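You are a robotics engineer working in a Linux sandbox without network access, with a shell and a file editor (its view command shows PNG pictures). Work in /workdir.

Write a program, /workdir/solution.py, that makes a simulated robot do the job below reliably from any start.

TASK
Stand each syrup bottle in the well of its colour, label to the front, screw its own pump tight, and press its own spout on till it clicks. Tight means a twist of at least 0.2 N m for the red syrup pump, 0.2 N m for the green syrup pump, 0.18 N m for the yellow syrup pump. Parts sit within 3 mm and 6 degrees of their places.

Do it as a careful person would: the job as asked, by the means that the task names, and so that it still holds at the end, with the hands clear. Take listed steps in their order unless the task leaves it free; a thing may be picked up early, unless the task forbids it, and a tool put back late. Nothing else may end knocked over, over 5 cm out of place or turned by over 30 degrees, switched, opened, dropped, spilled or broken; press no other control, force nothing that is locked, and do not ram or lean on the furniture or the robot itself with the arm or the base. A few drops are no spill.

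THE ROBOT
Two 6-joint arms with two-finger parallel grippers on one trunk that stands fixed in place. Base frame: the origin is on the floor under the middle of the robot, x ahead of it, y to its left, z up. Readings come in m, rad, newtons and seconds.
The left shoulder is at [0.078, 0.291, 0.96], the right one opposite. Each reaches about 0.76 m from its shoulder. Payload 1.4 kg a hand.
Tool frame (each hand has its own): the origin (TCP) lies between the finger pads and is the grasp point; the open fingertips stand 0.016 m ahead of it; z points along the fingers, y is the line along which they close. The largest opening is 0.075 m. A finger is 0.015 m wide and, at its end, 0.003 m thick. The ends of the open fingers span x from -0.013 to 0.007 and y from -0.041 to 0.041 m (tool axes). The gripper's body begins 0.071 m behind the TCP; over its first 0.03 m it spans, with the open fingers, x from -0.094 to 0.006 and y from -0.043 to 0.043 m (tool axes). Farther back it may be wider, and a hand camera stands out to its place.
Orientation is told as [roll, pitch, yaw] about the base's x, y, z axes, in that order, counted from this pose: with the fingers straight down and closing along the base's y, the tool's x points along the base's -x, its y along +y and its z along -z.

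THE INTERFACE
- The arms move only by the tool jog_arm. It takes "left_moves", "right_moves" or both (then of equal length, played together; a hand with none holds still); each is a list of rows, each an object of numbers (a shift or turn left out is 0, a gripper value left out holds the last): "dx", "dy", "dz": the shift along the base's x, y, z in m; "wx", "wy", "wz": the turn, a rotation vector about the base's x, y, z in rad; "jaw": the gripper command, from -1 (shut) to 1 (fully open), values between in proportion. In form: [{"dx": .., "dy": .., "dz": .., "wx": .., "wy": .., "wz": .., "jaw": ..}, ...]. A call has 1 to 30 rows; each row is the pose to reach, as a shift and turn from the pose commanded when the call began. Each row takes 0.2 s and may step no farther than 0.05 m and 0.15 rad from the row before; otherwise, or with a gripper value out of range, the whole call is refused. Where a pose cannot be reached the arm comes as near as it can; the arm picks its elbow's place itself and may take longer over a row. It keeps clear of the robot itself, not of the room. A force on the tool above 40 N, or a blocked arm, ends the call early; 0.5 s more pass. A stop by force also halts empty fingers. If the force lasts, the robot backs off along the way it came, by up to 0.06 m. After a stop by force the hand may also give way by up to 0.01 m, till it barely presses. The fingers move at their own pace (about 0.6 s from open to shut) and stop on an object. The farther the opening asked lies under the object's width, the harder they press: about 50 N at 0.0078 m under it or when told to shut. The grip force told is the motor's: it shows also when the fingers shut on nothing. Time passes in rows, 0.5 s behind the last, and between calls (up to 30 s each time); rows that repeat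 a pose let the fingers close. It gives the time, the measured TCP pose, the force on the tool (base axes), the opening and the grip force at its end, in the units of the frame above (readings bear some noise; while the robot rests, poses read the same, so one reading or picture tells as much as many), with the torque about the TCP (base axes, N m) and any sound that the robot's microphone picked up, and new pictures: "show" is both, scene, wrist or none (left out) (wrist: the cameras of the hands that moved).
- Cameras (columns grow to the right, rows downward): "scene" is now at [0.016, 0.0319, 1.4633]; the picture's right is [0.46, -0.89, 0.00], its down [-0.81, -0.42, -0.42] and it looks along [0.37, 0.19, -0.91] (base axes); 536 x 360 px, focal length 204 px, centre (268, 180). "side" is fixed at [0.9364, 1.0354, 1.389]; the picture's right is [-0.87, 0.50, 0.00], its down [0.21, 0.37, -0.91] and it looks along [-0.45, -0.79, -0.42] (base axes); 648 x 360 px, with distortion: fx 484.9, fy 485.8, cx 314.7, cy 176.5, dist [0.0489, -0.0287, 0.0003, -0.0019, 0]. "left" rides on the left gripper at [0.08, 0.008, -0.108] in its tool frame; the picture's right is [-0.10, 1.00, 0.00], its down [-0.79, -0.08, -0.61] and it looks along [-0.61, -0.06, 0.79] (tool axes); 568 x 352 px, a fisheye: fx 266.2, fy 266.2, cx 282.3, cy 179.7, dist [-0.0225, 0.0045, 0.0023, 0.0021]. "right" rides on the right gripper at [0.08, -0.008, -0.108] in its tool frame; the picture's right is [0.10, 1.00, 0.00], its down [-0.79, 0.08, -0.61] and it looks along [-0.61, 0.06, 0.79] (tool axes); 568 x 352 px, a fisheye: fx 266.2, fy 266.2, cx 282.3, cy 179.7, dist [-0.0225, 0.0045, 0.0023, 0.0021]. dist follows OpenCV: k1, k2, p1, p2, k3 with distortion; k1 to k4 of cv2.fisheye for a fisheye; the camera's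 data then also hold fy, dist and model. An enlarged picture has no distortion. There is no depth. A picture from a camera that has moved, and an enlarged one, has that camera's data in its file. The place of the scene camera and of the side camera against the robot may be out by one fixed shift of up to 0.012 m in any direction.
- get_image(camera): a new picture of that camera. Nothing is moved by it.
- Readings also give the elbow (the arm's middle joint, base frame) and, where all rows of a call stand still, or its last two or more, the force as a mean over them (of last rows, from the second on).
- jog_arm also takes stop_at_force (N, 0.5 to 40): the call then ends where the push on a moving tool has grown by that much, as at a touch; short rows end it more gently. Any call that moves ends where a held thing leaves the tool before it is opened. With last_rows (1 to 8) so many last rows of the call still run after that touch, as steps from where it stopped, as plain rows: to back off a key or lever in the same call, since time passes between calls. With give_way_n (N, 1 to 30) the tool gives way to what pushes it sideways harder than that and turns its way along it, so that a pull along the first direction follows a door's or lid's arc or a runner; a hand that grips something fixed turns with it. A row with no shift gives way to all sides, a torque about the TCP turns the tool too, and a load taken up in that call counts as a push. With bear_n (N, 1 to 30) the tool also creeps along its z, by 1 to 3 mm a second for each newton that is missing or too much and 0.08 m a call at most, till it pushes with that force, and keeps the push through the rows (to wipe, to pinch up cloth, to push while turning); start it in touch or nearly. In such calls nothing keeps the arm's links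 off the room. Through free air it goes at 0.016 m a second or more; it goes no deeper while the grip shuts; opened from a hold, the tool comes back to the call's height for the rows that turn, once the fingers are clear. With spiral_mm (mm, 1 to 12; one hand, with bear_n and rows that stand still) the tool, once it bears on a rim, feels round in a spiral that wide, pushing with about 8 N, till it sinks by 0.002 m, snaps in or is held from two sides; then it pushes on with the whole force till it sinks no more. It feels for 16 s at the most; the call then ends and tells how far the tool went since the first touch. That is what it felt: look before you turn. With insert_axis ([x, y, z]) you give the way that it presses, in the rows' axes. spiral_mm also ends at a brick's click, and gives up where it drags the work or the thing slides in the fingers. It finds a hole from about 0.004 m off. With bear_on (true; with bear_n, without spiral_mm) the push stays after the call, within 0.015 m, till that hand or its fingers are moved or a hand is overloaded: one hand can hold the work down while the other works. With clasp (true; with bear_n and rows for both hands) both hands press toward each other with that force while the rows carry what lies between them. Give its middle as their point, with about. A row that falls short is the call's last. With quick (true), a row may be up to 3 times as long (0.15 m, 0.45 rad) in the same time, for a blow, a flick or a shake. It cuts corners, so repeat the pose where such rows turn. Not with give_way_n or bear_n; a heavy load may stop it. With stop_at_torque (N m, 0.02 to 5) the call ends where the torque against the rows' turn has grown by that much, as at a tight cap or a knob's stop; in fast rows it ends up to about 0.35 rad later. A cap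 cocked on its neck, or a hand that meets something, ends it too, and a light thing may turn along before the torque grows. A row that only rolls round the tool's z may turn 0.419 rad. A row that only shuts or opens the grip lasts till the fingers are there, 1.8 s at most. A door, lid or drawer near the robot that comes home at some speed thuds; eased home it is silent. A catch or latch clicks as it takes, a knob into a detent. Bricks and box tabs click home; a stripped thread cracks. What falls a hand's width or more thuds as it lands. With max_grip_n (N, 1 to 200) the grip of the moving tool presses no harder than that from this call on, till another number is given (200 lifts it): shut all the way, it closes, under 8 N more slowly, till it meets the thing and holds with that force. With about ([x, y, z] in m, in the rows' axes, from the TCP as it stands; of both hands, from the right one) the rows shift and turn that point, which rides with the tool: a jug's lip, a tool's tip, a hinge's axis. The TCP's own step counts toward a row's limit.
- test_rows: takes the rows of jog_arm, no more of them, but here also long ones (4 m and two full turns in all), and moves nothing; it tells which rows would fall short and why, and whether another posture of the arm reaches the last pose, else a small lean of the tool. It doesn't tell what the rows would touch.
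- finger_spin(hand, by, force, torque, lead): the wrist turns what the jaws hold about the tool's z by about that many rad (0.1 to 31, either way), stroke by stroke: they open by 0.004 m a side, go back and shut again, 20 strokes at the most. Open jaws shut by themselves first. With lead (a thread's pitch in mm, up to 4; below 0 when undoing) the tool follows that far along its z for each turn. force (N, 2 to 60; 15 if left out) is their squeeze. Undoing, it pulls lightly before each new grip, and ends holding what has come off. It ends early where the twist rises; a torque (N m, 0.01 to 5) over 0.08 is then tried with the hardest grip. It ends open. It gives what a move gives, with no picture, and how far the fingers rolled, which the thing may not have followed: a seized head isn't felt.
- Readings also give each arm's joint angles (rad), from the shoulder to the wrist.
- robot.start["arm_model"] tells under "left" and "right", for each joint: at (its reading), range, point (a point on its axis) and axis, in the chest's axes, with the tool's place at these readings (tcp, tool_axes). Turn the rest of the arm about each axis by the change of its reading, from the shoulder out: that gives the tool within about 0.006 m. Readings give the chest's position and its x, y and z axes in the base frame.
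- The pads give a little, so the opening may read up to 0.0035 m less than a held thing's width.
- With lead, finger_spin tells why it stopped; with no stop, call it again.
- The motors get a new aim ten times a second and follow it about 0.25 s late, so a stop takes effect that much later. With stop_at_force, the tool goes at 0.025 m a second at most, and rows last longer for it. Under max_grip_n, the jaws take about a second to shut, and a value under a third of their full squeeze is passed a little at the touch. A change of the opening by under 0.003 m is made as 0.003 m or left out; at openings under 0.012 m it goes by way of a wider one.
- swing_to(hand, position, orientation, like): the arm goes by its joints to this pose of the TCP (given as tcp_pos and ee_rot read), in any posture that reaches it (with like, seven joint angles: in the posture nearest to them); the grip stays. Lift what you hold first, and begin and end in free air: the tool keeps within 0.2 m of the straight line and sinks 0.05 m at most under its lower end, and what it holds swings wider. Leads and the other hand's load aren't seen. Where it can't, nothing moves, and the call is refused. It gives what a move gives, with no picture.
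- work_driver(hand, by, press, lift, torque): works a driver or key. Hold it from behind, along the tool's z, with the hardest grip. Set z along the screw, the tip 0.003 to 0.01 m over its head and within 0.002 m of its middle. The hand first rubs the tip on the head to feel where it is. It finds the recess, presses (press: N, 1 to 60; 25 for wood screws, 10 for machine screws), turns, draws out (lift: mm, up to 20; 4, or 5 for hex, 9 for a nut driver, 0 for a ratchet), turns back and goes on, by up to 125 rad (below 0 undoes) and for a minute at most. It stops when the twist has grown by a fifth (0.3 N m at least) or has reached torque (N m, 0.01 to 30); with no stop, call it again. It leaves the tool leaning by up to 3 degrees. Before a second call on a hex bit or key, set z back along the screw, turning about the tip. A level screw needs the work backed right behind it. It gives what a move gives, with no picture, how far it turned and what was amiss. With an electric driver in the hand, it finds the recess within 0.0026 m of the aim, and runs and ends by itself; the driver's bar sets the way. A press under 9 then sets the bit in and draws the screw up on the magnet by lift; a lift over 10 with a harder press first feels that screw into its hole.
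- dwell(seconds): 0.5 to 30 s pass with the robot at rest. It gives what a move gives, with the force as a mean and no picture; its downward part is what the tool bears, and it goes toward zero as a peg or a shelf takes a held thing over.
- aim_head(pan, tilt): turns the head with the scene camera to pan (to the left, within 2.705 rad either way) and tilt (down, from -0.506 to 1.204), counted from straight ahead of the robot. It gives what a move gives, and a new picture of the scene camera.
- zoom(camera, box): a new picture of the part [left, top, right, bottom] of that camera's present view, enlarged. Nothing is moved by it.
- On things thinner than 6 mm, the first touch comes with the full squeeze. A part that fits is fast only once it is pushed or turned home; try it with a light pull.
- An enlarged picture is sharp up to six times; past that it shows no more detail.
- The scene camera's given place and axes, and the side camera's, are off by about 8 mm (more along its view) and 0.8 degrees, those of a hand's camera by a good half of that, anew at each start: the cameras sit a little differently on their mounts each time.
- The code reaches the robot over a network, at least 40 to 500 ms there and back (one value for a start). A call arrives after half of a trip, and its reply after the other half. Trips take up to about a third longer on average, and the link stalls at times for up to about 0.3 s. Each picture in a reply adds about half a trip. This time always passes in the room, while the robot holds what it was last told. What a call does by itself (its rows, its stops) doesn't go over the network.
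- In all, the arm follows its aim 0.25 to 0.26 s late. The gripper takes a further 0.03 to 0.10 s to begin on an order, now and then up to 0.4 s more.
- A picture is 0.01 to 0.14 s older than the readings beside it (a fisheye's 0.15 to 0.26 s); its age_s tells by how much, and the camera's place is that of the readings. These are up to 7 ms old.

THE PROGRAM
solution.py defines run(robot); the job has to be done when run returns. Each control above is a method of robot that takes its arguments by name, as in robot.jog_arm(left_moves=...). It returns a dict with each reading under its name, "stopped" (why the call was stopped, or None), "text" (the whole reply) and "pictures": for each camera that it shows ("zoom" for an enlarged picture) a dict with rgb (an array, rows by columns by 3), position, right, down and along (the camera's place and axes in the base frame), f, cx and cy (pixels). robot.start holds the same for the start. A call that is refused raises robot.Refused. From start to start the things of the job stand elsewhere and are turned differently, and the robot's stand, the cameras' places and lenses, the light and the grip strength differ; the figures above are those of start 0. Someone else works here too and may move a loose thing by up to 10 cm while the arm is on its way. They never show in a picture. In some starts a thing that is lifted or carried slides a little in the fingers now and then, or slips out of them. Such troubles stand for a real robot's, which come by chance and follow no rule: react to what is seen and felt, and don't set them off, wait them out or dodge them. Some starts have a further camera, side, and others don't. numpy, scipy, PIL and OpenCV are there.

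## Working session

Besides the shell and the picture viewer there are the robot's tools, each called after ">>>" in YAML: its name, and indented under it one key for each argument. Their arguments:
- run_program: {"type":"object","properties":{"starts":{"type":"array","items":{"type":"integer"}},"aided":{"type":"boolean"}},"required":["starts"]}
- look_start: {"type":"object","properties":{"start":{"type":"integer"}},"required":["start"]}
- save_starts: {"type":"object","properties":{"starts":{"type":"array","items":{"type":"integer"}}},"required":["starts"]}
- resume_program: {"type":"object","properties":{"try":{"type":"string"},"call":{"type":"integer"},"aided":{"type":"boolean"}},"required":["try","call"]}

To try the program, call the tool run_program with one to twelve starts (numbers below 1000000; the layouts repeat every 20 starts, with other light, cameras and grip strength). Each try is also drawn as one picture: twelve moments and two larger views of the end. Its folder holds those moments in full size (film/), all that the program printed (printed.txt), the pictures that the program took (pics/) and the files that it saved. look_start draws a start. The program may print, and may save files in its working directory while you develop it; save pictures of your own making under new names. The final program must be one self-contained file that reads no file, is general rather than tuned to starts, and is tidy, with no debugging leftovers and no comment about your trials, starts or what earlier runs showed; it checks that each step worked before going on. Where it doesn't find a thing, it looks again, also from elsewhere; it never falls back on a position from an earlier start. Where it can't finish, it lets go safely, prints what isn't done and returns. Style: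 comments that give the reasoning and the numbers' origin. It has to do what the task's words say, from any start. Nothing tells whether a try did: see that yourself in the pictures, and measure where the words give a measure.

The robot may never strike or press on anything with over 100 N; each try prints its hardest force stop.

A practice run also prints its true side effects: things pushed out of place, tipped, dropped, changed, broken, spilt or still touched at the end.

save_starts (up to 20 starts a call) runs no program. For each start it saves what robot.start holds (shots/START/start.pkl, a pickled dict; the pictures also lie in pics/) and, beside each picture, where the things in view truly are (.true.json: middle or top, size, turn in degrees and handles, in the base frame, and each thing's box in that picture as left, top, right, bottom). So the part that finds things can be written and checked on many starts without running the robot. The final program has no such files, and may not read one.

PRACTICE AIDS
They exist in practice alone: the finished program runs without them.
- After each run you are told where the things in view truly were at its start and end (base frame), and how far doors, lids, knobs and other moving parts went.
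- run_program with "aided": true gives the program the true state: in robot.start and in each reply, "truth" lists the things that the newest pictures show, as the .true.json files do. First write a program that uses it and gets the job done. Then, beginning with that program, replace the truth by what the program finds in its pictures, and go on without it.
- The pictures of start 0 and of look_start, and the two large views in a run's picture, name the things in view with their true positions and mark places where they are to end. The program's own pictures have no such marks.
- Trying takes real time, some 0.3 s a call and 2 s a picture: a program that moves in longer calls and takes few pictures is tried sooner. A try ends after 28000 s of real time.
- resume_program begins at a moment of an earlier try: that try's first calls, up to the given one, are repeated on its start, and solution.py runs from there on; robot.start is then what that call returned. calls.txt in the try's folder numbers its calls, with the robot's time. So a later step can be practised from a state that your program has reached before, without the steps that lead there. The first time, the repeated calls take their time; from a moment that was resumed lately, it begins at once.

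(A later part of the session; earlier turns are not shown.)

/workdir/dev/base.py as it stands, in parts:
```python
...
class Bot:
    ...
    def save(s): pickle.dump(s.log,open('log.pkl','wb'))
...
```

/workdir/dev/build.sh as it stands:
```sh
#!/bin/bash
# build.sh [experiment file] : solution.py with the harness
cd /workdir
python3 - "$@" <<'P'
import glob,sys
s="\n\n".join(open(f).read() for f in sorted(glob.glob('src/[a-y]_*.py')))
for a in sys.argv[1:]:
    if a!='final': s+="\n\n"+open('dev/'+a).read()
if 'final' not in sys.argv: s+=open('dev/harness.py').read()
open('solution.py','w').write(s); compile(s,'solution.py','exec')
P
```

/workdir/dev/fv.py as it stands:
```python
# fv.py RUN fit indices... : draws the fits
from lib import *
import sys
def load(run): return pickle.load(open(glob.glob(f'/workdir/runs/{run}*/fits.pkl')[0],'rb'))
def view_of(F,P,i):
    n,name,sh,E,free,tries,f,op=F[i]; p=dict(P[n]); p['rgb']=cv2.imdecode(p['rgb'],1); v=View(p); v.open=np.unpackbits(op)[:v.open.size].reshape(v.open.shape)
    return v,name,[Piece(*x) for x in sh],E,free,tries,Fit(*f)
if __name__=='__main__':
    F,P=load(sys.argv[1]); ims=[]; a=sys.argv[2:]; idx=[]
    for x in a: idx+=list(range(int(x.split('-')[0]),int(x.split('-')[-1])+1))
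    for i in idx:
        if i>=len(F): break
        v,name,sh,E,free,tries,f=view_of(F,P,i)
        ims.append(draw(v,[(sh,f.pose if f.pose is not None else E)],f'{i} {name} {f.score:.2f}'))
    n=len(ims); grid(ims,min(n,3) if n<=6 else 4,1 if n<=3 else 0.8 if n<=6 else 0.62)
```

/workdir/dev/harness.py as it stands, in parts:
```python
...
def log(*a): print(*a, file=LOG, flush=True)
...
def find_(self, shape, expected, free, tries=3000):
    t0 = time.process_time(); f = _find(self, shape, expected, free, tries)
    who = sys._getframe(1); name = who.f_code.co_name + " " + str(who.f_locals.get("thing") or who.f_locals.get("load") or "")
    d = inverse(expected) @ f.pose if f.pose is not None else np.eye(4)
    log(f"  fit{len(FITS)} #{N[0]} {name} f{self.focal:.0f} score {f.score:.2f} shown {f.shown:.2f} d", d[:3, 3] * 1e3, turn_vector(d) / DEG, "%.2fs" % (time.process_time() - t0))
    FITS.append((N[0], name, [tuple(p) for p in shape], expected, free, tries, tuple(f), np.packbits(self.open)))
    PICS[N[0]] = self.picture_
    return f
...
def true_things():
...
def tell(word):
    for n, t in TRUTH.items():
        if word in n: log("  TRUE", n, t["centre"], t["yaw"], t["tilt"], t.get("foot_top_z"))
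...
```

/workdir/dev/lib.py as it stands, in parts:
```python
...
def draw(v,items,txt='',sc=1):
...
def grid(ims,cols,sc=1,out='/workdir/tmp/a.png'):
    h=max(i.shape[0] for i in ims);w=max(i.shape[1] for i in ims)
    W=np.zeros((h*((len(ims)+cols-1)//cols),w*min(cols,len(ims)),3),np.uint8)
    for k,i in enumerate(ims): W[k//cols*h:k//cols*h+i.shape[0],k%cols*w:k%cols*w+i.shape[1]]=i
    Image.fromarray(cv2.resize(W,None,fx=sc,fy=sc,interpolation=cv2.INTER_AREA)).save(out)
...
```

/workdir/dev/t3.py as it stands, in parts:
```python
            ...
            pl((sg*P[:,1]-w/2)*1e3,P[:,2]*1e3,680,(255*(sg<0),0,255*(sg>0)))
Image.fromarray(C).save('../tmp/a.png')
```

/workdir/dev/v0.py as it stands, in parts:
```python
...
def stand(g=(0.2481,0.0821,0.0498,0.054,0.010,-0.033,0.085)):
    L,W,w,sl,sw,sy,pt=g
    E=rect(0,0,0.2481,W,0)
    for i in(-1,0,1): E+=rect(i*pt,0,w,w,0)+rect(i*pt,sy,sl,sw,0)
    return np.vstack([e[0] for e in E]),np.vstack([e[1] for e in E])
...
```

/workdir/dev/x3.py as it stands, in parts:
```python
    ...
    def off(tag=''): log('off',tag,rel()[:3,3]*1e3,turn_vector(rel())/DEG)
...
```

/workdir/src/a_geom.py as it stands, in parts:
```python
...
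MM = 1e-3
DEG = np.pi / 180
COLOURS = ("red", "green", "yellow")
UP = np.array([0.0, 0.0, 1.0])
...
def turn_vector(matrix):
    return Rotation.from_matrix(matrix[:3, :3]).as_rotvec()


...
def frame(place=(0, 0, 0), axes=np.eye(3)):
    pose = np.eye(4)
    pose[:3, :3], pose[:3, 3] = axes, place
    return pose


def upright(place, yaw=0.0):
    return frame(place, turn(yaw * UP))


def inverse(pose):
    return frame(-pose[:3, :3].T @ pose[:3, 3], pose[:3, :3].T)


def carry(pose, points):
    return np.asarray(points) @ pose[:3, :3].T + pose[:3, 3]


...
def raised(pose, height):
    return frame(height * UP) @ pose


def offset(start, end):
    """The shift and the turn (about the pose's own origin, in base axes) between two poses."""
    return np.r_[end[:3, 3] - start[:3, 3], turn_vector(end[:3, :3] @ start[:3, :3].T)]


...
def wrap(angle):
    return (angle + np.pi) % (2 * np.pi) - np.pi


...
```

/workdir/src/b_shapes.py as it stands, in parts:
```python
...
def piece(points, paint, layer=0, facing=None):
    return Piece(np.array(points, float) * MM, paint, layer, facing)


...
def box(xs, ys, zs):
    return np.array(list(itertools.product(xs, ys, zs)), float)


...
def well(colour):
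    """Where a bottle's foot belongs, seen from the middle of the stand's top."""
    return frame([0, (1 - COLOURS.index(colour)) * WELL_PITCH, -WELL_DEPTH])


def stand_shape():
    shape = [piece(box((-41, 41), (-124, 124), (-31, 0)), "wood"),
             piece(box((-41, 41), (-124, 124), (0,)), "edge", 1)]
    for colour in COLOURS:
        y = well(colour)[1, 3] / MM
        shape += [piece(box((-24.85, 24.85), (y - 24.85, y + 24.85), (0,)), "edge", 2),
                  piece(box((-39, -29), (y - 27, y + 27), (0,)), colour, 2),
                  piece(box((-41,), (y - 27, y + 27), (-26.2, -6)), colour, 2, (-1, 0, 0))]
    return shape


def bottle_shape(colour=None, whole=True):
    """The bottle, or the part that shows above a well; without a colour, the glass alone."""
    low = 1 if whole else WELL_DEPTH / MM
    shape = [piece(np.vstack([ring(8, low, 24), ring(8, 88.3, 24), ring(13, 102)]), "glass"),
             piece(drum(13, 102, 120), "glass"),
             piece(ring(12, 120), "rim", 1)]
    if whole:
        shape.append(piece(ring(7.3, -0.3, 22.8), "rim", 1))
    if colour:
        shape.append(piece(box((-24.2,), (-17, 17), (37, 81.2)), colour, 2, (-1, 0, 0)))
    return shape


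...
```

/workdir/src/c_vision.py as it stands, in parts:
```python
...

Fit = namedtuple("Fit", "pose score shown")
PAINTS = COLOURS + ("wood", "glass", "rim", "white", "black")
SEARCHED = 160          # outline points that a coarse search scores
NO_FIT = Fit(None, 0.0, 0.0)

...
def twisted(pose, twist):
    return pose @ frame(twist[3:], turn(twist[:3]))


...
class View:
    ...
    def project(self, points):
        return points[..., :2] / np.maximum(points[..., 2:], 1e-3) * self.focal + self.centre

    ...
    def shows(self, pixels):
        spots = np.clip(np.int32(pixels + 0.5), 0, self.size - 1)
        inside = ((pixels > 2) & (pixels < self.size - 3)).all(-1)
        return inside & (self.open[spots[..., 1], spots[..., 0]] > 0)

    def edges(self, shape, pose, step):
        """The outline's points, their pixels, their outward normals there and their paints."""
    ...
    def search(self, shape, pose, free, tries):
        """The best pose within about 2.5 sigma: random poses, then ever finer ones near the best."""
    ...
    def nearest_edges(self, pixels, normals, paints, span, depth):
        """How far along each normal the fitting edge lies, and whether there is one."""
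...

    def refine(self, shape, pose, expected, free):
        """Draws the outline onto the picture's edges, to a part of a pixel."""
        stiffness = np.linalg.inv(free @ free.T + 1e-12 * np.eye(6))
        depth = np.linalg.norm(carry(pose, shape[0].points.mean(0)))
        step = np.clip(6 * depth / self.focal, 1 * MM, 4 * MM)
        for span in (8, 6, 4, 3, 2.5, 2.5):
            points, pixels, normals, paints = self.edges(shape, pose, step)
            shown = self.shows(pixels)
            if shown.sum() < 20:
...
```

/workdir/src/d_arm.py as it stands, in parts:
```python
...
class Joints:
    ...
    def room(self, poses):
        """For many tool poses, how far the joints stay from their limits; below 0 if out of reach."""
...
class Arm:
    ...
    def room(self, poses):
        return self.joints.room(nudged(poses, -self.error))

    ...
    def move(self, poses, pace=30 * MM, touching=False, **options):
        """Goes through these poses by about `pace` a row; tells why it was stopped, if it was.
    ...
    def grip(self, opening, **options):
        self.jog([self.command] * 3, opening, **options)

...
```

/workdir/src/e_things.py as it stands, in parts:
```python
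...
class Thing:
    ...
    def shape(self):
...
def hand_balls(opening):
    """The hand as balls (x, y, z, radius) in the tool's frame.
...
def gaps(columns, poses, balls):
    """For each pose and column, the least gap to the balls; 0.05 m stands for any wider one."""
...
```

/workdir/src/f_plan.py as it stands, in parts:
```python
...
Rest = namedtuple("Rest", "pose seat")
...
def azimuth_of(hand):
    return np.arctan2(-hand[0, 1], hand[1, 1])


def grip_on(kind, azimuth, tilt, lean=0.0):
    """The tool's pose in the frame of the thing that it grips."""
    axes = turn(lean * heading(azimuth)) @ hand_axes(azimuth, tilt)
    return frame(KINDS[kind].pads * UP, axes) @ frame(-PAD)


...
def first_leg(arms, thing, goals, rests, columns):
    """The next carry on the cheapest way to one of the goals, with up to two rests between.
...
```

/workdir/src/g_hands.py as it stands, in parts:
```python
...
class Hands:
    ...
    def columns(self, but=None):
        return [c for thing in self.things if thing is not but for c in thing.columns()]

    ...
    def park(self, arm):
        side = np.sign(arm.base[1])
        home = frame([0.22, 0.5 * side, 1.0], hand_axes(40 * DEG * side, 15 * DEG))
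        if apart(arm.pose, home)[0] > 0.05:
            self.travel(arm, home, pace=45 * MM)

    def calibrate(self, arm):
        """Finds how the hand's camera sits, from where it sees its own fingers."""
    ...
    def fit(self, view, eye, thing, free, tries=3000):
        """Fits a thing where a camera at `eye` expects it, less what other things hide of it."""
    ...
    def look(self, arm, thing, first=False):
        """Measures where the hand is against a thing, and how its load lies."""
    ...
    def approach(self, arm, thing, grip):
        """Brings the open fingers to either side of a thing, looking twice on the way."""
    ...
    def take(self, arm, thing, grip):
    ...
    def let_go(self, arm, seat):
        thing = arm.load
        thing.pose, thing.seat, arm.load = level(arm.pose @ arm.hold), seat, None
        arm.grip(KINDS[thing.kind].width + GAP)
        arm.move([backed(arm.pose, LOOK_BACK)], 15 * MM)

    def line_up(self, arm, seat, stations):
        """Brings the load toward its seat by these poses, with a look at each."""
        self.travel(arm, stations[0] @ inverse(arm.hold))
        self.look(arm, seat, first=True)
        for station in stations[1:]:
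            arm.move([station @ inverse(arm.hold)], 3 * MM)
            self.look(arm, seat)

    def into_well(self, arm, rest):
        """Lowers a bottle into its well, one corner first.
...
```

View /workdir/tmp/a.png

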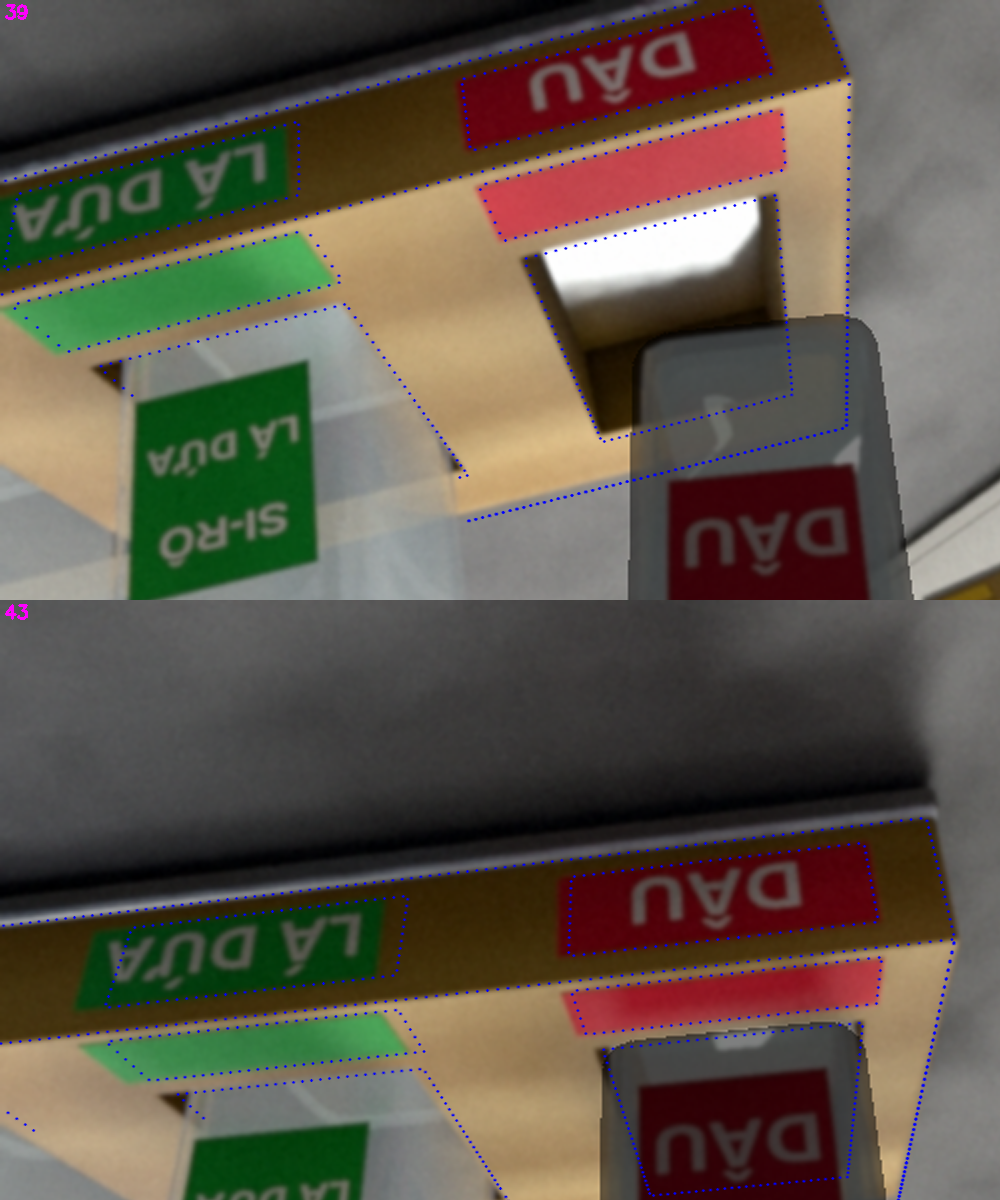

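```bash
cd /workdir && python3 - <<'P'
s=open('src/c_vision.py').read()
a=s.index('    def refine(self')
s=s[:a]+'''    def refine(self, shape, pose, expected, free, spans):
        """Draws the outline onto the picture's edges, looking for them within ever fewer pixels."""
        stiffness = np.linalg.inv(free @ free.T + 1e-12 * np.eye(6))
        depth = np.linalg.norm(carry(pose, shape[0].points.mean(0)))
        step = np.clip(6 * depth / self.focal, 1 * MM, 4 * MM)
        for span in spans:
            points, pixels, normals, paints = self.edges(shape, pose, step)
            shown = self.shows(pixels)
            if shown.sum() < 20:
                return NO_FIT
            points, pixels, normals, paints = (a[shown] for a in (points, pixels, normals, paints))
            offsets, found = self.nearest_edges(pixels, normals, paints, span, depth)
            target = (normals * pixels).sum(1) + offsets
            coloured = np.isin(paints, COLOURS)
            # Neighbouring points err together, so each counts as if good to 1.5 px only, and
            # the faint, doubled edges of glass to 3 px.
            trust = 1 / np.where(paints == "glass", 3.0, 1.5) ** 2
            # Only a colour's edge is sure to be the right one when it is found far off.
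            doubt = np.where(coloured, span / 3, min(span / 4, 2))
            for _ in range(4):
                seen = carry(pose, points)
                miss = target - (normals * self.project(seen)).sum(1)
                pull = np.c_[normals, -(normals * seen[:, :2]).sum(1) / seen[:, 2]]
                pull = (pull * self.focal / seen[:, 2:]) @ pose[:3, :3]
                slopes = np.c_[np.cross(points, pull), pull]
                weights = found * trust / (1 + (miss / doubt) ** 2)
                back = inverse(pose) @ expected
                strayed = np.r_[turn_vector(back), back[:3, 3]]
                pose = twisted(pose, np.linalg.solve(slopes.T * weights @ slopes + stiffness,
                                                     slopes.T * weights @ miss + stiffness @ strayed))
        # From close by, the shapes' own errors of half a millimetre come to more than 1.5 px.
        close = max(1.5, 0.5 * MM * self.focal / depth)
        merit = np.average(found * np.exp(-(miss / close) ** 2), weights=trust)
        # The surest paint that is in view decides whether the thing is there at all.
        judges = coloured if coloured.sum() >= 20 else np.ones(len(paints), bool)
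        return Fit(pose, (found & (abs(miss) < close))[judges].mean(), shown.mean(),
                   merit - 0.002 * strayed @ stiffness @ strayed)

    def find(self, shape, expected, free, tries=3000):
        """The best fit of a shape near where it is expected."""
        searched = self.search(shape, expected, free, tries)[0]
        wide, narrow = (20, 14, 10, 7, 5, 3.5, 2.5, 2.5), (7, 5, 3.5, 2.5, 2.5)
        return max((self.refine(shape, pose, expected, free, spans)
                    for pose, spans in ((searched, wide), (searched, narrow), (expected, narrow))),
                   key=lambda fit: fit.merit)
'''
s=s.replace('Fit = namedtuple("Fit", "pose score shown")','Fit = namedtuple("Fit", "pose score shown merit")').replace('NO_FIT = Fit(None, 0.0, 0.0)','NO_FIT = Fit(None, 0.0, 0.0, -np.inf)')
open('src/c_vision.py','w').write(s)
s=open('dev/fv.py').read()
s=s.replace("Fit(*f)","Fit(*(tuple(f)+(0,))[:4])")
open('dev/fv.py','w').write(s)
s=open('dev/harness.py').read()
s=s.replace('shown {f.shown:.2f} d','shown {f.shown:.2f} m {f.merit:.2f} d')
open('dev/harness.py','w').write(s)
P
cd dev && cat > rb.py <<'P'
# rb.py RUN... : refits and compares with what the run found
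from fv import *
np.set_printoptions(precision=1)
for run in sys.argv[1:]:
    F,P=load(run); t0=time.time(); gain=[]
    for i in range(len(F)):
        v,name,sh,E,free,tries,f=view_of(F,P,i)
        g=v.find(sh,E,free,tries)
        if f.pose is None or g.pose is None: print(run,i,name,'none'); continue
        old=v.refine(sh,f.pose,E,free,(2.5,))
        c=np.vstack([p.points for p in sh if p.paint!='cover']).mean(0)
        d=carry(inverse(f.pose)@g.pose,c)-c; a=turn_vector(inverse(f.pose)@g.pose)
        gain.append(g.merit-old.merit)
        if np.linalg.norm(d)>1*MM or np.linalg.norm(a)>1*DEG or g.score<0.7: print(run,i,name,'score %.2f->%.2f merit %.2f->%.2f'%(f.score,g.score,old.merit,g.merit),d*1e3,a/DEG)
    print(run,len(F),'fits %.2fs each, gain %.3f'%((time.time()-t0)/len(F),np.mean(gain)))
P
python3 rb.py 017 016
```

```text
017 36 check_load the red bottle score 0.78->1.00 merit 0.44->0.54 [ 1.4 -0.4 -2.3] [-0.2  3.1 -1.1]
017 39 fit the stand score 0.82->0.77 merit 0.66->0.76 [-1.8 -0.3  1.4] [-0.2  2.8 -0.1]
017 41 fit the stand score 0.80->0.77 merit 0.69->0.67 [-3.5 -0.   2.3] [-0.6  3.8 -0.5]
017 43 fit the stand score 0.79->0.82 merit 0.71->0.72 [-0.1 -1.3  0.1] [ 0.8 -0.3  0.7]
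017 48 fit the yellow pump score 0.69->0.70 merit 0.80->0.81 [ 0.  0. -0.] [ 0.  0. -0.]
017 49 check_load the yellow pump score 0.91->0.85 merit 0.74->0.83 [-1.5 -0.1  1.5] [-0.3  3.8  0. ]
017 65 fit the stand score 0.85->0.86 merit 0.78->0.79 [-0.2 -0.5 -4.3] [-2.2  0.3  0. ]
017 67 fits 0.25s each, gain 0.007
016 39 fit the stand score 0.81->0.80 merit 0.65->0.74 [-2.5  0.2  2.2] [-0.3  3.1 -0.2]
016 44 fit the stand score 0.42->0.44 merit 0.48->0.58 [-4.  -0.1  2.8] [0.  4.4 0. ]
016 45 fits 0.26s each, gain 0.005
```

```bash
cd /workdir/dev && cat > t12.py <<'P'
from fv import *
F,P=load('017'); ims=[]
for i in (39,43):
    v,name,sh,E,free,tries,f=view_of(F,P,i)
    g=v.find(sh,E,free*4,tries); print(g.score,g.merit,offset(f.pose,g.pose))
    ims.append(draw(v,[(sh,g.pose)],str(i),2)[[slice(0,480),slice(180,620)][i==43],:1000])
Image.fromarray(np.vstack(ims)).save('../tmp/a.png')
P
python3 t12.py
```

```text
0.8653846153846154 0.7280853845416525 [-0.0001  0.      0.0001 -0.0037  0.0165  0.0127]
0.8409090909090909 0.6816964731054198 [-0.0012  0.002  -0.0029 -0.0142  0.0008  0.0002]
```

View /workdir/tmp/a.png

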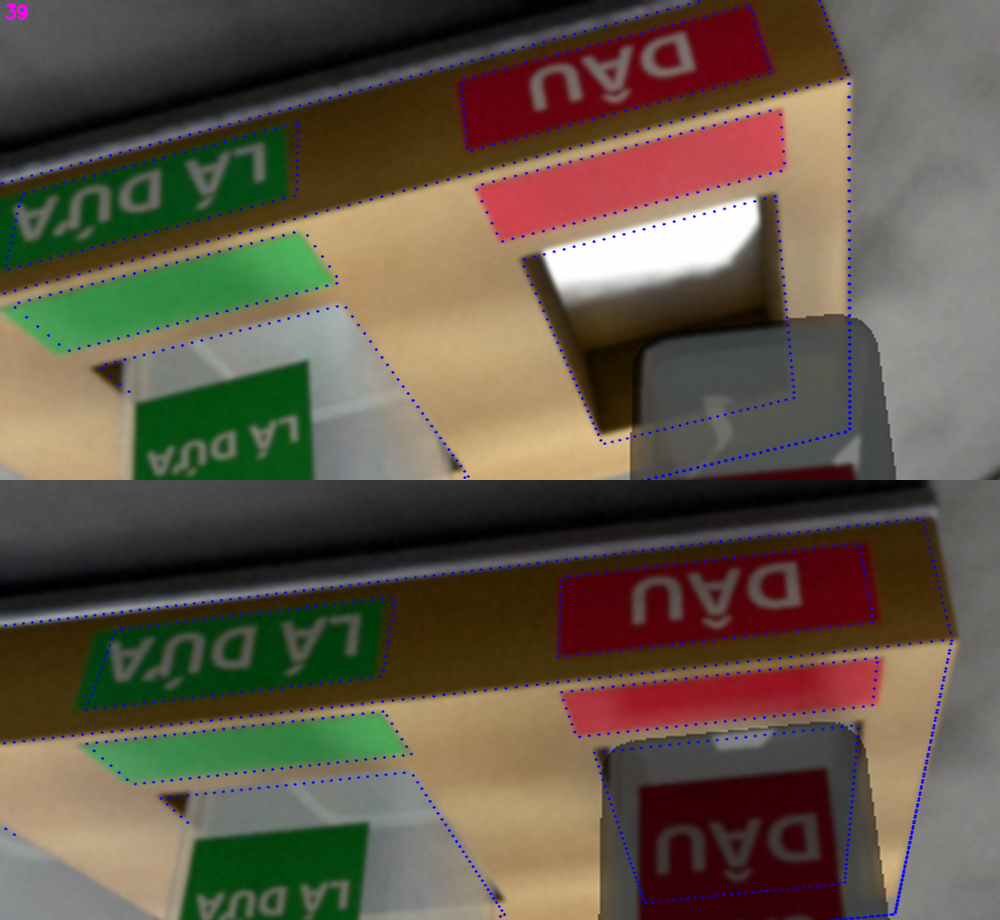

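```bash
cd /workdir/dev && cat dims.py; cat d1.py
```

```text
from lib import *
def shrink(p,k):
    return dict(p,rgb=cv2.resize(p['rgb'],None,fx=k,fy=k,interpolation=cv2.INTER_AREA),f=p['f']*k,cx=p['cx']*k,cy=p['cy']*k)
def collect(runs,word,sc=1.0):
    out=[]
    for run in runs:
        L=pickle.load(open(f'../runs/{run}/log.pkl','rb')); T={}
        for n,k,r in L:
            for t in r.get('truth') or []: T[t['name']]=t
        for n,k,r in L:
            name=n.split(':')[-1]
            if name in T and word in name:
                v=View(shrink(r['pictures']["zoom"],sc)); out.append([name.split()[0],v,inverse(v.camera)@true_pose(T[name])])
    return out
def cost(v,sh,pose):
    pts,px,nm,pa=v.edges(sh,pose,1*MM); s=v.shows(px); px,nm,pa=px[s],nm[s],pa[s]
    off,found=v.nearest_edges(px,nm,pa,4,np.linalg.norm(carry(pose,sh[0].points.mean(0))))
    return np.mean(np.where(found,off**2/(off**2+1.0),1))
def optimise(data,make,P,free,rounds=4,step=1.0):
    def total(P,keep=False):
        c=[]
        for d in data:
            sh=make(P,d[0]); f=d[1].refine(sh,d[3],d[2],free)
            c.append(cost(d[1],sh,f.pose))
            if keep: d[3]=f.pose
        return np.mean(c)
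    best=total(P,True); print('start',best)
    for r in range(rounds):
        for k in P:
            for s in (step,-step):
                moved=False
                while True:
                    Q=dict(P); Q[k]+=s; c=total(Q)
                    if c<best-1e-4: best=total(Q,True); P=Q; moved=True
                    else: break
                if moved: break
        print(round(best,4),P,flush=True); step*=0.6 if r%2 else 1
    return P
def show(data,make,P,cols=3,size=600):
    ims=[]
    for d in data:
        v=d[1]; sh=make(P,d[0]); px=v.edges(sh,d[3],0.002)[1]
        lo=np.clip(px.min(0)-20,0,None).astype(int); hi=np.minimum(px.max(0)+20,v.size).astype(int)
        sc=int(max(1,min(5,size//(hi-lo).max())))
        ims.append(draw(v,[(sh,d[3])],sc=sc)[lo[1]*sc:hi[1]*sc,lo[0]*sc:hi[0]*sc])
    grid(ims,cols)
from dims import *
data=collect(['009_start14']+['008_start%d'%s for s in (22,38,51,100,1008)],'bottle')
def make(P,c):
    return [piece(np.vstack([ring(P['cr'], P['z0'], 24), ring(P['cr'], P['zs'], 24), ring(P['rn'], P['zn'])]), "glass"),
             piece(drum(P['rn'], P['zn'], 120), "glass"),
             piece(ring(P['rm'], 120), "rim", 1),piece(ring(P['cr']-.7, P['zf'],P['wf']), "rim", 1)]+([piece(box((-24.2,), (-P['lw'], P['lw']), (P['l0'], P['l1'])), c, 2, (-1, 0, 0))] if LAB else [])
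P=dict(cr=5,z0=1,zs=88,rn=13.,zn=102,rm=12.3,zf=0.5,wf=23.3,lw=17.5,l0=35,l1=80)
free=freedom(3*DEG,3*DEG,0.015,0.01,(0,0,0.06))
LAB=0
for d in data: d.append(d[1].find(make(P,d[0]),d[2],free,12000).pose)
P=optimise(data,make,P,free,step=0.5)
for c,v,E,T in data:
    m=(v.maps[c]>0.5).astype(np.uint8); n,lab=cv2.connectedComponents(m)
    u=v.project(carry(T,[-0.024,0,0.06])).astype(int)
    ks=[k for k in np.unique(lab[max(0,u[1]-25):u[1]+25,max(0,u[0]-25):u[0]+25]) if k]
    if not ks: continue
    k=max(ks,key=lambda k:(lab==k).sum())
    ys,xs=np.nonzero(lab==k); Ti=inverse(T); rays=np.c_[(np.c_[xs,ys]-v.centre)/v.focal,np.ones(len(xs))]@Ti[:3,:3].T
    q=Ti[:3,3]+rays*((-0.0242-Ti[0,3])/rays[:,:1])
    print(c,np.percentile(q[:,1]*1e3,[.5,99.5]),np.percentile(q[:,2]*1e3,[.5,99.5]))
LAB=1
P=optimise(data,make,P,free,step=0.5)
show(data[:10],make,P,5,700)
```

```bash
cd /workdir/dev && cat > ba.py <<'P'
from fv import *
from scipy.optimize import least_squares
data=[]
for run in sys.argv[1:]:
    F,P=load(run)
    for i in range(len(F)):
        if 'stand' in F[i][1]:
            v,name,sh,E,free,tries,f=view_of(F,P,i)
            if f.score>0.6: data.append([v,[p for p in sh if p.paint=='cover'],f.pose,E])
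print(len(data))
Q=dict(xf=-41.,xb=41.01,L=124.,zb=-31.,wx0=-24.85,wx1=24.86,wy=24.84,sx0=-39.,sx1=-29.,sy=27.,lx=-41.02,ly=27.01,lz0=-26.2,lz1=-6.,sz=0.01,pitch=85.,fs=1.,cx=0.,cy=0.)
fixed=['pitch','xb','fs','cx','cy'] if len(os.environ.get('FS',''))==0 else ['pitch','xb']
def make(Q):
    sh=[piece(box((Q['xf'],Q['xb']),(-Q['L'],Q['L']),(Q['zb'],0)),'wood'),piece(box((Q['xf'],Q['xb']),(-Q['L'],Q['L']),(0,)),'edge',1)]
    for k,c in enumerate(COLOURS):
        y=(1-k)*Q['pitch']
        sh+=[piece(box((Q['wx0'],Q['wx1']),(y-Q['wy'],y+Q['wy']),(0,)),'edge',2),piece(box((Q['sx0'],Q['sx1']),(y-Q['sy'],y+Q['sy']),(Q['sz'],)),c,2),
             piece(box((Q['lx'],),(y-Q['ly'],y+Q['ly']),(Q['lz0'],Q['lz1'])),c,2,(-1,0,0))]
    return sh
keys=[k for k in Q if k not in fixed]
for it,span in enumerate((12,8,6,4,3,3)):
    base=np.vstack([p.points for p in make(Q)])
    D={k:(np.vstack([p.points for p in make(dict(Q,**{k:Q[k]+1}))])-base) for k in keys}
    obs=[]
    for v,cov,T,E in data:
        pts,px,nm,pa=v.edges(make(Q)+cov,T,2.5*MM); s=v.shows(px); pts,px,nm,pa=pts[s],px[s],nm[s],pa[s]
        off,found=v.nearest_edges(px,nm,pa,span,0.2); pts,px,nm,off,pa=pts[found],px[found],nm[found],off[found],pa[found]
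        J=np.zeros((len(pts),3,len(keys)))
        for ax in range(3):
            d=abs(pts[:,None,ax]-base[None,:,ax]); j=d.argmin(1); ok=d.min(1)<1e-8
            for n,k in enumerate(keys): J[:,ax,n]=D[k][j,ax]*ok
        obs.append((pts,nm,(nm*px).sum(1)+off,J))
    # Gauss-Newton with Schur on poses
    dq=np.zeros(len(keys))
    for inner in range(6):
        A=np.eye(len(keys))*np.array([1e-2 if k!='fs' else 1 for k in keys]); b=np.zeros(len(keys)); st=[]; allm=[]
        for d,(pts,nm,tg,J) in zip(data,obs):
            v,T=d[0],d[2]; p=pts+J@dq; seen=carry(T,p); miss=tg-(nm*v.project(seen)).sum(1); allm.append(miss)
            pull=np.c_[nm,-(nm*seen[:,:2]).sum(1)/seen[:,2]]; pull=(pull*v.focal/seen[:,2:])@T[:3,:3]
            S=np.c_[np.cross(p,pull),pull]; G=np.einsum('na,nak->nk',pull,J)
            if 'fs' in keys:
                G[:,keys.index('fs')]=(nm*(v.project(seen)-v.centre)).sum(1); G[:,keys.index('cx')]=nm[:,0]*v.focal/266; G[:,keys.index('cy')]=nm[:,1]*v.focal/266
            w=1/(1+(miss/(span/4))**2)
            Hh=np.linalg.inv(S.T*w@S+1e-3*np.eye(6)); C=S.T*w@G; g=S.T*w@miss
            A+=G.T*w@G-C.T@Hh@C; b+=G.T*w@miss-C.T@Hh@g; st.append((Hh,C,g))
        x=np.linalg.solve(A,b); dq+=x
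        for d,(Hh,C,g) in zip(data,st):
            d[2]=twisted(d[2],Hh@(g-C@x))
            if 'fs' in keys:
                v=d[0]; v.focal*=1+x[keys.index('fs')]; v.centre=v.centre+x[[keys.index('cx'),keys.index('cy')]]*v.focal/266
    for n,k in enumerate(keys): Q[k]+=dq[n]
    print(span,'median miss %.2f'%np.median(abs(np.concatenate(allm))),{k:round(float(x),3 if k=='fs' else 2) for k,x in Q.items()})
grid([draw(d[0],[(make(Q)+d[1],d[2])]) for d in data[-9::3]],3)
P
sed -i 's/^import sys/import sys,os/' fv.py; python3 ba.py 014 016 017; FS=1 python3 ba.py 014 016 017 | tail -1
```

```text
43
12 median miss 0.17 {'xf': -40.84, 'xb': 41.01, 'L': 123.87, 'zb': -27.51, 'wx0': -25.05, 'wx1': 24.67, 'wy': 24.79, 'sx0': -39.14, 'sx1': -29.04, 'sy': 27.02, 'lx': -41.45, 'ly': 26.82, 'lz0': -22.97, 'lz1': -4.72, 'sz': 0.46, 'pitch': 85.0, 'fs': 1.0, 'cx': 0.0, 'cy': 0.0}
8 median miss 0.15 {'xf': -40.85, 'xb': 41.01, 'L': 123.86, 'zb': -27.44, 'wx0': -25.03, 'wx1': 24.7, 'wy': 24.8, 'sx0': -39.11, 'sx1': -29.01, 'sy': 27.02, 'lx': -41.42, 'ly': 26.82, 'lz0': -22.75, 'lz1': -4.93, 'sz': 0.4, 'pitch': 85.0, 'fs': 1.0, 'cx': 0.0, 'cy': 0.0}
6 median miss 0.14 {'xf': -40.82, 'xb': 41.01, 'L': 123.85, 'zb': -27.45, 'wx0': -24.99, 'wx1': 24.74, 'wy': 24.81, 'sx0': -39.06, 'sx1': -28.97, 'sy': 27.02, 'lx': -41.41, 'ly': 26.8, 'lz0': -22.65, 'lz1': -4.94, 'sz': 0.39, 'pitch': 85.0, 'fs': 1.0, 'cx': 0.0, 'cy': 0.0}
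4 median miss 0.13 {'xf': -40.82, 'xb': 41.01, 'L': 123.85, 'zb': -27.44, 'wx0': -24.99, 'wx1': 24.76, 'wy': 24.81, 'sx0': -39.06, 'sx1': -28.96, 'sy': 27.02, 'lx': -41.39, 'ly': 26.8, 'lz0': -22.61, 'lz1': -4.97, 'sz': 0.38, 'pitch': 85.0, 'fs': 1.0, 'cx': 0.0, 'cy': 0.0}
3 median miss 0.13 {'xf': -40.81, 'xb': 41.01, 'L': 123.85, 'zb': -27.43, 'wx0': -25.0, 'wx1': 24.76, 'wy': 24.81, 'sx0': -39.05, 'sx1': -28.96, 'sy': 27.02, 'lx': -41.38, 'ly': 26.79, 'lz0': -22.61, 'lz1': -4.98, 'sz': 0.38, 'pitch': 85.0, 'fs': 1.0, 'cx': 0.0, 'cy': 0.0}
3 median miss 0.13 {'xf': -40.81, 'xb': 41.01, 'L': 123.85, 'zb': -27.43, 'wx0': -25.0, 'wx1': 24.76, 'wy': 24.81, 'sx0': -39.05, 'sx1': -28.96, 'sy': 27.02, 'lx': -41.38, 'ly': 26.79, 'lz0': -22.61, 'lz1': -4.99, 'sz': 0.38, 'pitch': 85.0, 'fs': 1.0, 'cx': 0.0, 'cy': 0.0}
3 median miss 0.13 {'xf': -41.12, 'xb': 41.01, 'L': 123.86, 'zb': -27.7, 'wx0': -25.25, 'wx1': 24.7, 'wy': 24.81, 'sx0': -39.33, 'sx1': -29.2, 'sy': 27.01, 'lx': -41.75, 'ly': 26.8, 'lz0': -22.71, 'lz1': -4.91, 'sz': 0.36, 'pitch': 85.0, 'fs': 0.998, 'cx': -0.45, 'cy': -3.08}
```

```bash
cd /workdir && python3 - <<'P'
s=open('src/b_shapes.py').read()
a=s.index('def stand_shape'); b=s.index('def bottle_shape')
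s=s[:a]+'''def stand_shape():
    shape = [piece(box((-40.9, 40.9), (-123.9, 123.9), (-27.5, 0)), "wood"),
             piece(box((-40.9, 40.9), (-123.9, 123.9), (0,)), "edge", 1)]
    for colour in COLOURS:
        y = well(colour)[1, 3] / MM
        shape += [piece(box((-24.85, 24.85), (y - 24.85, y + 24.85), (0,)), "edge", 2),
                  piece(box((-39, -29), (y - 27, y + 27), (0.4,)), colour, 2),
                  piece(box((-41.4,), (y - 26.8, y + 26.8), (-22.6, -5)), colour, 2, (-1, 0, 0))]
    return shape


'''+s[b:]
open('src/b_shapes.py','w').write(s)
P
cat > dev/x4.py <<'P'
def experiment(robot):
    H=Hands(robot); 
    for arm in H.arms:
        H.calibrate(arm); H.park(arm)
    robot.aim_head(pan=0.2,tilt=1.0)
    th=true_things(); H.things=list(th.values()); stand=th['stand']
    def rel(): return inverse(leg.rest.pose)@arm.pose@arm.hold
    def off(tag=''): log('off',tag,rel()[:3,3]*1e3,turn_vector(rel())/DEG,arm.force)
    def at(h,x=0,y=0): return leg.rest.pose@frame(np.array([x,y,h])*MM)@inverse(arm.hold)
    c='yellow'
    b=th['bottle',c]
    leg=first_leg(H.arms,b,[Rest(stand.pose@well(c),stand)],[],H.columns(b)); arm=leg.arm
    H.take(arm,b,leg.grip)
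    H.into_well(arm,leg.rest); b.seat=stand
    H.look(arm,stand); off('end')
    H.let_go(arm,stand); b.pose=leg.rest.pose
    H.look(arm,b,first=True); tell(c+' syrup bottle'); log((inverse(leg.rest.pose)@b.pose)[:3,3]*1e3)
    p=th['pump',c]
    leg=first_leg(H.arms,p,[Rest(b.pose@upright(0.114*UP,y*DEG),b) for y in range(0,360,15)],[],H.columns(p)); arm=leg.arm
    H.take(arm,p,leg.grip)
    H.line_up(arm,b,[raised(leg.rest.pose,h) for h in (0.126,0.113,0.106)]); p.seat=b
    for h in (35,14,9,5,2,-1,-4):
        r=arm.move([at(h)],8*MM if h>10 else 1*MM,stop_at_force=8,touching=h<8)
        if h in (35,14,9) or r: H.look(arm,b)
        off(h)
        if r: break
    H.let_go(arm,b)
    H.look(arm,p,first=True); tell('yellow syrup'); log((inverse(b.pose)@p.pose)[:3,3]*1e3)
    # strokes
    cols=H.columns(p); az=np.arange(-180,180,5)*DEG; P0=frame(p.pose[:3,3])
    for a in H.arms:
        for tilt in (0,10,20,30,40):
            hs=np.array([P0@grip_on('pump',z,tilt*DEG) for z in az])
            ok=(a.room(hs)>5*DEG)&(gaps(cols,hs,hand_balls(0.05)).min(1)>0.004)
            log(a.side,tilt,''.join('.#'[int(k)] for k in ok))
    tilt=20*DEG; mid=np.arctan2(*(p.pose[:2,3]-arm.base[:2])[::-1])
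    def hand(z,dz=0): return frame(p.pose[:3,3]+dz*UP)@grip_on('pump',mid+z*DEG,tilt)
    H.approach(arm,p,inverse(p.pose)@hand(35))
    limit=0.25
    for k in range(16):
        arm.grip(0,max_grip_n=45)
        for z0,z1 in ((35,0),(0,-35)):
            r=arm.move([hand(z,-1.5*MM) for z in np.linspace(z0,z1,8)[1:]],20*MM,touching=True,stop_at_torque=limit)
            log('stroke',k,limit,'az %.1f'%(wrap(azimuth_of(arm.pose)-mid)/DEG),(inverse(hand(wrap(azimuth_of(arm.pose)-mid)/DEG))@arm.pose)[:3,3]*1e3,arm.force,arm.torque,r and r[:90],[l for l in robot.last['text'].split('\n') if 'sound' in l or 'hear' in l or 'micro' in l])
            if r: limit*=1.4; break
        z=wrap(azimuth_of(arm.pose)-mid)/DEG
        arm.grip(0.046)
        arm.move([hand(z) for z in np.linspace(z,35,8)])
        H.look(arm,p); tell('yellow syrup pump'); log((inverse(b.pose)@p.pose)[:3,3]*1e3)
        arm.move([hand(35)],2*MM)
        if limit>2: break
P
dev/build.sh x4.py
```

```text
(no output)
```

>>> run_program:
  starts: [0]
  aided: true

```text
start 0: the program ran to its end; ended at 369 s after 192 calls; force stops 0; side effects: none; picture: runs/018_start0/film.png
truly, at the start (base frame, m): syrup stand middle [0.437, 0.131, 0.749], turned -140.0 degrees; red syrup bottle middle [0.436, 0.424, 0.794], turned -83.0 degrees; green syrup bottle middle [0.531, 0.356, 0.794], turned -83.0 degrees; yellow syrup bottle middle [0.363, 0.334, 0.794], turned -83.0 degrees; red syrup pump middle [0.532, -0.193, 0.807], turned -90.0 degrees; red pump spout middle [0.36, -0.108, 0.745], turned -90.0 degrees; green syrup pump middle [0.362, -0.192, 0.807], turned -90.0 degrees; green pump spout middle [0.473, -0.108, 0.745], turned 173.0 degrees; yellow syrup pump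 middle [0.447, -0.192, 0.807], turned -90.0 degrees; yellow pump spout middle [0.53, -0.109, 0.745], turned -90.0 degrees; syrup bottle tray middle [0.442, 0.384, 0.735], turned -83.0 degrees; syrup pump tray middle [0.448, -0.15, 0.781], turned -90.0 degrees
truly, at the end (base frame, m): syrup stand middle [0.437, 0.131, 0.749], turned -140.0 degrees; red syrup bottle middle [0.436, 0.424, 0.794], turned -83.0 degrees; green syrup bottle middle [0.531, 0.356, 0.794], turned -83.0 degrees; yellow syrup bottle middle [0.372, 0.076, 0.799], turned -142.0 degrees; red syrup pump middle [0.533, -0.193, 0.807], turned -90.0 degrees; red pump spout middle [0.361, -0.108, 0.745], turned -90.0 degrees; green syrup pump middle [0.363, -0.192, 0.807], turned -90.0 degrees; green pump spout middle [0.473, -0.108, 0.745], turned 173.0 degrees; yellow syrup pump middle [0.372, 0.076, 0.818], turned -31.0 degrees; yellow pump spout middle [0.531, -0.109, 0.745], turned -90.0 degrees; syrup pump tray middle [0.448, -0.15, 0.781], turned -90.0 degrees; syrup bottle tray middle [0.442, 0.384, 0.735], turned -83.0 degrees; syrup bar leaflet middle [0.774, 0.134, 0.863], turned -95.0 degrees
```

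```bash
cd /workdir && grep -v '^  #' runs/018_start0/log.txt | grep -v '^  fit' | cut -c1-220 | head -120
```

```text
off [-4.45  1.27 -2.19] [-1. -1.  0.]
off (13, -3.4, 6.5) [ 4.17  3.86 -0.2 ] [ 1.4 -0.6 -0.3] None
off (6, -3.4, 12) [4.29 4.95 2.62] [-1.2  1.4 -0.3] None
off (0, 0, 18) [0.32 0.4  1.01] [-2.4  0.8 -0.9] None
off (0, 0, 31) [0.17 0.01 6.9 ] [-1.1  2.1  4.1] stopped in row 12 (l
off end [1.41 0.33 0.61] [ 1.04 -0.08  0.81] [-1.1  2.1  4.1]
  TRUE yellow syrup bottle [0.372, 0.076, 0.799] -138.0 0 [0.739, 0.859]
[ 1.09 -0.18 -0.08]
off 35 [-0.04  0.59 39.77] [0.12 0.06 0.2 ] [-0.4  0.2 -0.8]
off 14 [ 1.62  0.52 17.82] [ 0.14 -0.05  0.2 ] [-0.1  0.4  0.1]
off 9 [0.84 1.19 9.2 ] [-0.24  0.09  0.19] [ 1.1 -0.3  0.6]
off 5 [-0.42 -0.21  5.1 ] [-0.1  -0.04  0.03] [-0.7  0.2  0.5]
off 2 [ 3.58 -1.01  3.54] [-0.15 -0.95  0.03] [0.5 0.6 5.4]
off -1 [ 5.07 -0.89  2.86] [-0.1  -1.24  0.06] [-0.7 -0.3  6.2]
off -4 [ 2.38 -0.33 -2.37] [ 0.11 -0.72  0.14] [-1.2 -0.4  3.6]
  TRUE yellow syrup bottle [0.371, 0.077, 0.799] -140.0 0 [0.739, 0.859]
  TRUE yellow syrup pump [0.371, 0.077, 0.827] -29.0 0 [0.758, 0.897]
[ -1.82   3.59 112.18]
left 0 ......################################################..................
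left 10 .......##############################################...................
left 20 ........############################################....................
left 30 .........##########################################.....................
left 40 ..........#######################################.......................
right 0 ......................######...................................######...
right 10 .........................#########################################......
right 20 ...........................#####################################........
right 30 ............................###################################.........
right 40 ............................###################################.........
stroke 0 0.25 az 0.6 [ 1.27 -2.13  0.6 ] [ 0.9  2.7 -0.8] [ 0.02 -0.01  0.08] None []
stroke 0 0.25 az -34.3 [ 0.38 -4.74 -0.99] [ 1.8  0.4 -0.2] [-0.02 -0.01  0.06] None []
  TRUE yellow syrup pump [0.372, 0.076, 0.827] -98.0 0 [0.757, 0.896]
[ -3.06   2.89 112.37]
stroke 1 0.25 az 1.4 [ 1.29 -1.44 -1.37] [0.2 1.2 6.8] [-0.27  0.02  0.08] None []
stroke 1 0.25 az -33.8 [ 1.78 -4.55 -1.12] [-2.  -2.7  4.2] [-0.22  0.06  0.06] None []
  TRUE yellow syrup pump [0.372, 0.076, 0.826] -166.0 0 [0.757, 0.895]
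[ -3.06   2.89 112.37]
stroke 2 0.25 az 1.2 [ 2.27 -0.01  0.51] [ 0.3 -1.5  2.1] [-0.01  0.07  0.06] None []
stroke 2 0.25 az -33.6 [ 3.72 -2.89  0.09] [-1.  -2.5  3.1] [-0.07  0.15  0.05] None []
  TRUE yellow syrup pump [0.372, 0.076, 0.826] 125.0 0 [0.756, 0.895]
[ -3.06   2.89 112.37]
stroke 3 0.25 az 1.4 [ 0.81 -0.43  0.51] [ 1.5 -0.8  3.5] [-0.03  0.03  0.06] None []
stroke 3 0.25 az -33.7 [ 1.61 -3.2   0.43] [ 0.4 -1.9  2.4] [-0.08  0.05  0.06] None []
  TRUE yellow syrup pump [0.372, 0.076, 0.825] 57.0 0 [0.756, 0.894]
[ -3.06   2.89 112.37]
stroke 4 0.25 az 1.2 [5.55 1.94 2.68] [ 1.6  2.5 -0.3] [-0.03  0.06  0.05] None []
stroke 4 0.25 az -33.6 [ 5.58 -1.03 -0.74] [-1.5 -2.3 -0.9] [-0.06  0.09  0.04] None []
  TRUE yellow syrup pump [0.372, 0.076, 0.824] -10.0 0 [0.755, 0.894]
[ -3.06   2.89 112.37]
stroke 5 0.25 az 1.1 [ 0.73 -0.98 -1.02] [1.5 0.2 7.3] [-0.14  0.07  0.1 ] None []
stroke 5 0.25 az -33.2 [ 1.81 -3.47 -1.1 ] [-1.4 -3.   4.9] [-0.16  0.16  0.07] None []
  TRUE yellow syrup pump [0.372, 0.076, 0.824] -78.0 0 [0.755, 0.893]
[ -3.06   2.89 112.37]
stroke 6 0.25 az 1.3 [ 1.25 -0.71  0.5 ] [1.5 1.1 5.8] [-0.1   0.16  0.01] None []
stroke 6 0.25 az -33.8 [ 2.03 -3.01  0.75] [-2.2 -3.3  1.7] [-0.05  0.11  0.07] None []
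  TRUE yellow syrup pump [0.372, 0.076, 0.823] -146.0 0 [0.754, 0.893]
[ -3.06   2.89 112.37]
stroke 7 0.25 az 1.0 [4.78 0.46 2.37] [ 1.1  0.9 -1.1] [-0.05  0.05  0.04] None []
stroke 7 0.25 az -33.7 [ 4.73 -2.17 -0.59] [-2.6 -3.4 -0.6] [-0.07  0.11  0.05] None []
  TRUE yellow syrup pump [0.372, 0.076, 0.823] 147.0 0 [0.753, 0.892]
[ -3.06   2.89 112.37]
stroke 8 0.25 az 1.3 [ 1.65 -1.11 -0.41] [1.3 0.3 7.9] [-0.18  0.2   0.04] None []
stroke 8 0.25 az -33.8 [ 2.43 -4.   -0.59] [-2.4 -3.6  1.4] [-0.12  0.07  0.03] None []
  TRUE yellow syrup pump [0.372, 0.076, 0.822] 78.0 0 [0.753, 0.892]
[ -3.06   2.89 112.37]
stroke 9 0.25 az 1.2 [5.87 0.48 2.68] [ 2.3  2.  -2.2] [-0.07  0.03  0.06] None []
stroke 9 0.25 az -33.7 [ 5.86 -1.88 -0.51] [-2.5 -2.5 -0.9] [-0.08  0.09  0.03] None []
  TRUE yellow syrup pump [0.372, 0.076, 0.822] 11.0 0 [0.752, 0.891]
[ -3.06   2.89 112.37]
stroke 10 0.25 az 1.1 [ 1.24 -0.77  0.18] [ 0.8 -0.9  4.7] [-0.13  0.07  0.06] None []
stroke 10 0.25 az -33.9 [ 2.21 -3.83 -0.17] [-1.1 -2.3  1.6] [-0.08  0.1   0.03] None []
  TRUE yellow syrup pump [0.372, 0.076, 0.821] -57.0 0 [0.752, 0.89]
[ -3.06   2.89 112.37]
stroke 11 0.25 az 1.1 [ 2.59 -0.45 -0.09] [2.3 0.3 6. ] [-0.18  0.13  0.06] None []
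stroke 11 0.25 az -33.7 [ 3.1  -3.45  0.14] [-2.1 -3.   1.9] [-0.08  0.07  0.04] None []
  TRUE yellow syrup pump [0.372, 0.076, 0.821] -126.0 0 [0.751, 0.89]
[ -3.06   2.89 112.37]
stroke 12 0.25 az 1.3 [ 2.35 -0.2   0.24] [1.8 0.2 6. ] [-0.1   0.12  0.06] None []
stroke 12 0.25 az -33.7 [ 3.21 -3.08 -0.08] [-0.1 -0.1  2.9] [-0.12  0.13  0.05] None []
  TRUE yellow syrup pump [0.372, 0.076, 0.82] 166.0 0 [0.751, 0.889]
[ -3.06   2.89 112.37]
stroke 13 0.25 az 1.0 [ 0.95 -0.68  0.27] [1.4 1.5 7.8] [-0.16  0.18  0.06] None []
stroke 13 0.25 az -33.8 [ 2.1  -3.03 -0.04] [-0.7 -2.7  2.6] [-0.04  0.11  0.03] None []
  TRUE yellow syrup pump [0.372, 0.076, 0.819] 97.0 0 [0.75, 0.889]
[ -3.06   2.89 112.37]
stroke 14 0.25 az 1.1 [ 2.21 -0.2   0.15] [2.6 1.  5.7] [-0.09  0.15  0.  ] None []
stroke 14 0.25 az -33.7 [ 2.9  -3.13  0.43] [-0.4 -2.   1.8] [-0.04  0.09  0.05] None []
  TRUE yellow syrup pump [0.372, 0.076, 0.819] 29.0 0 [0.75, 0.888]
[ -3.06   2.89 112.37]
stroke 15 0.25 az 1.3 [ 3.35 -0.46  0.85] [0.  0.3 1.8] [-0.04  0.11  0.04] None []
stroke 15 0.25 az -25.2 [ 4.17 -2.83  0.76] [1.2 1.2 3.5] [ 0.02  0.14 -0.08] stopped in row 7 (right hand): the torque grew by the amount asked; the commanded pose is  []
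  TRUE yellow syrup pump [0.372, 0.076, 0.818] -31.0 0 [0.749, 0.888]
[ -3.06   2.89 112.37]
```

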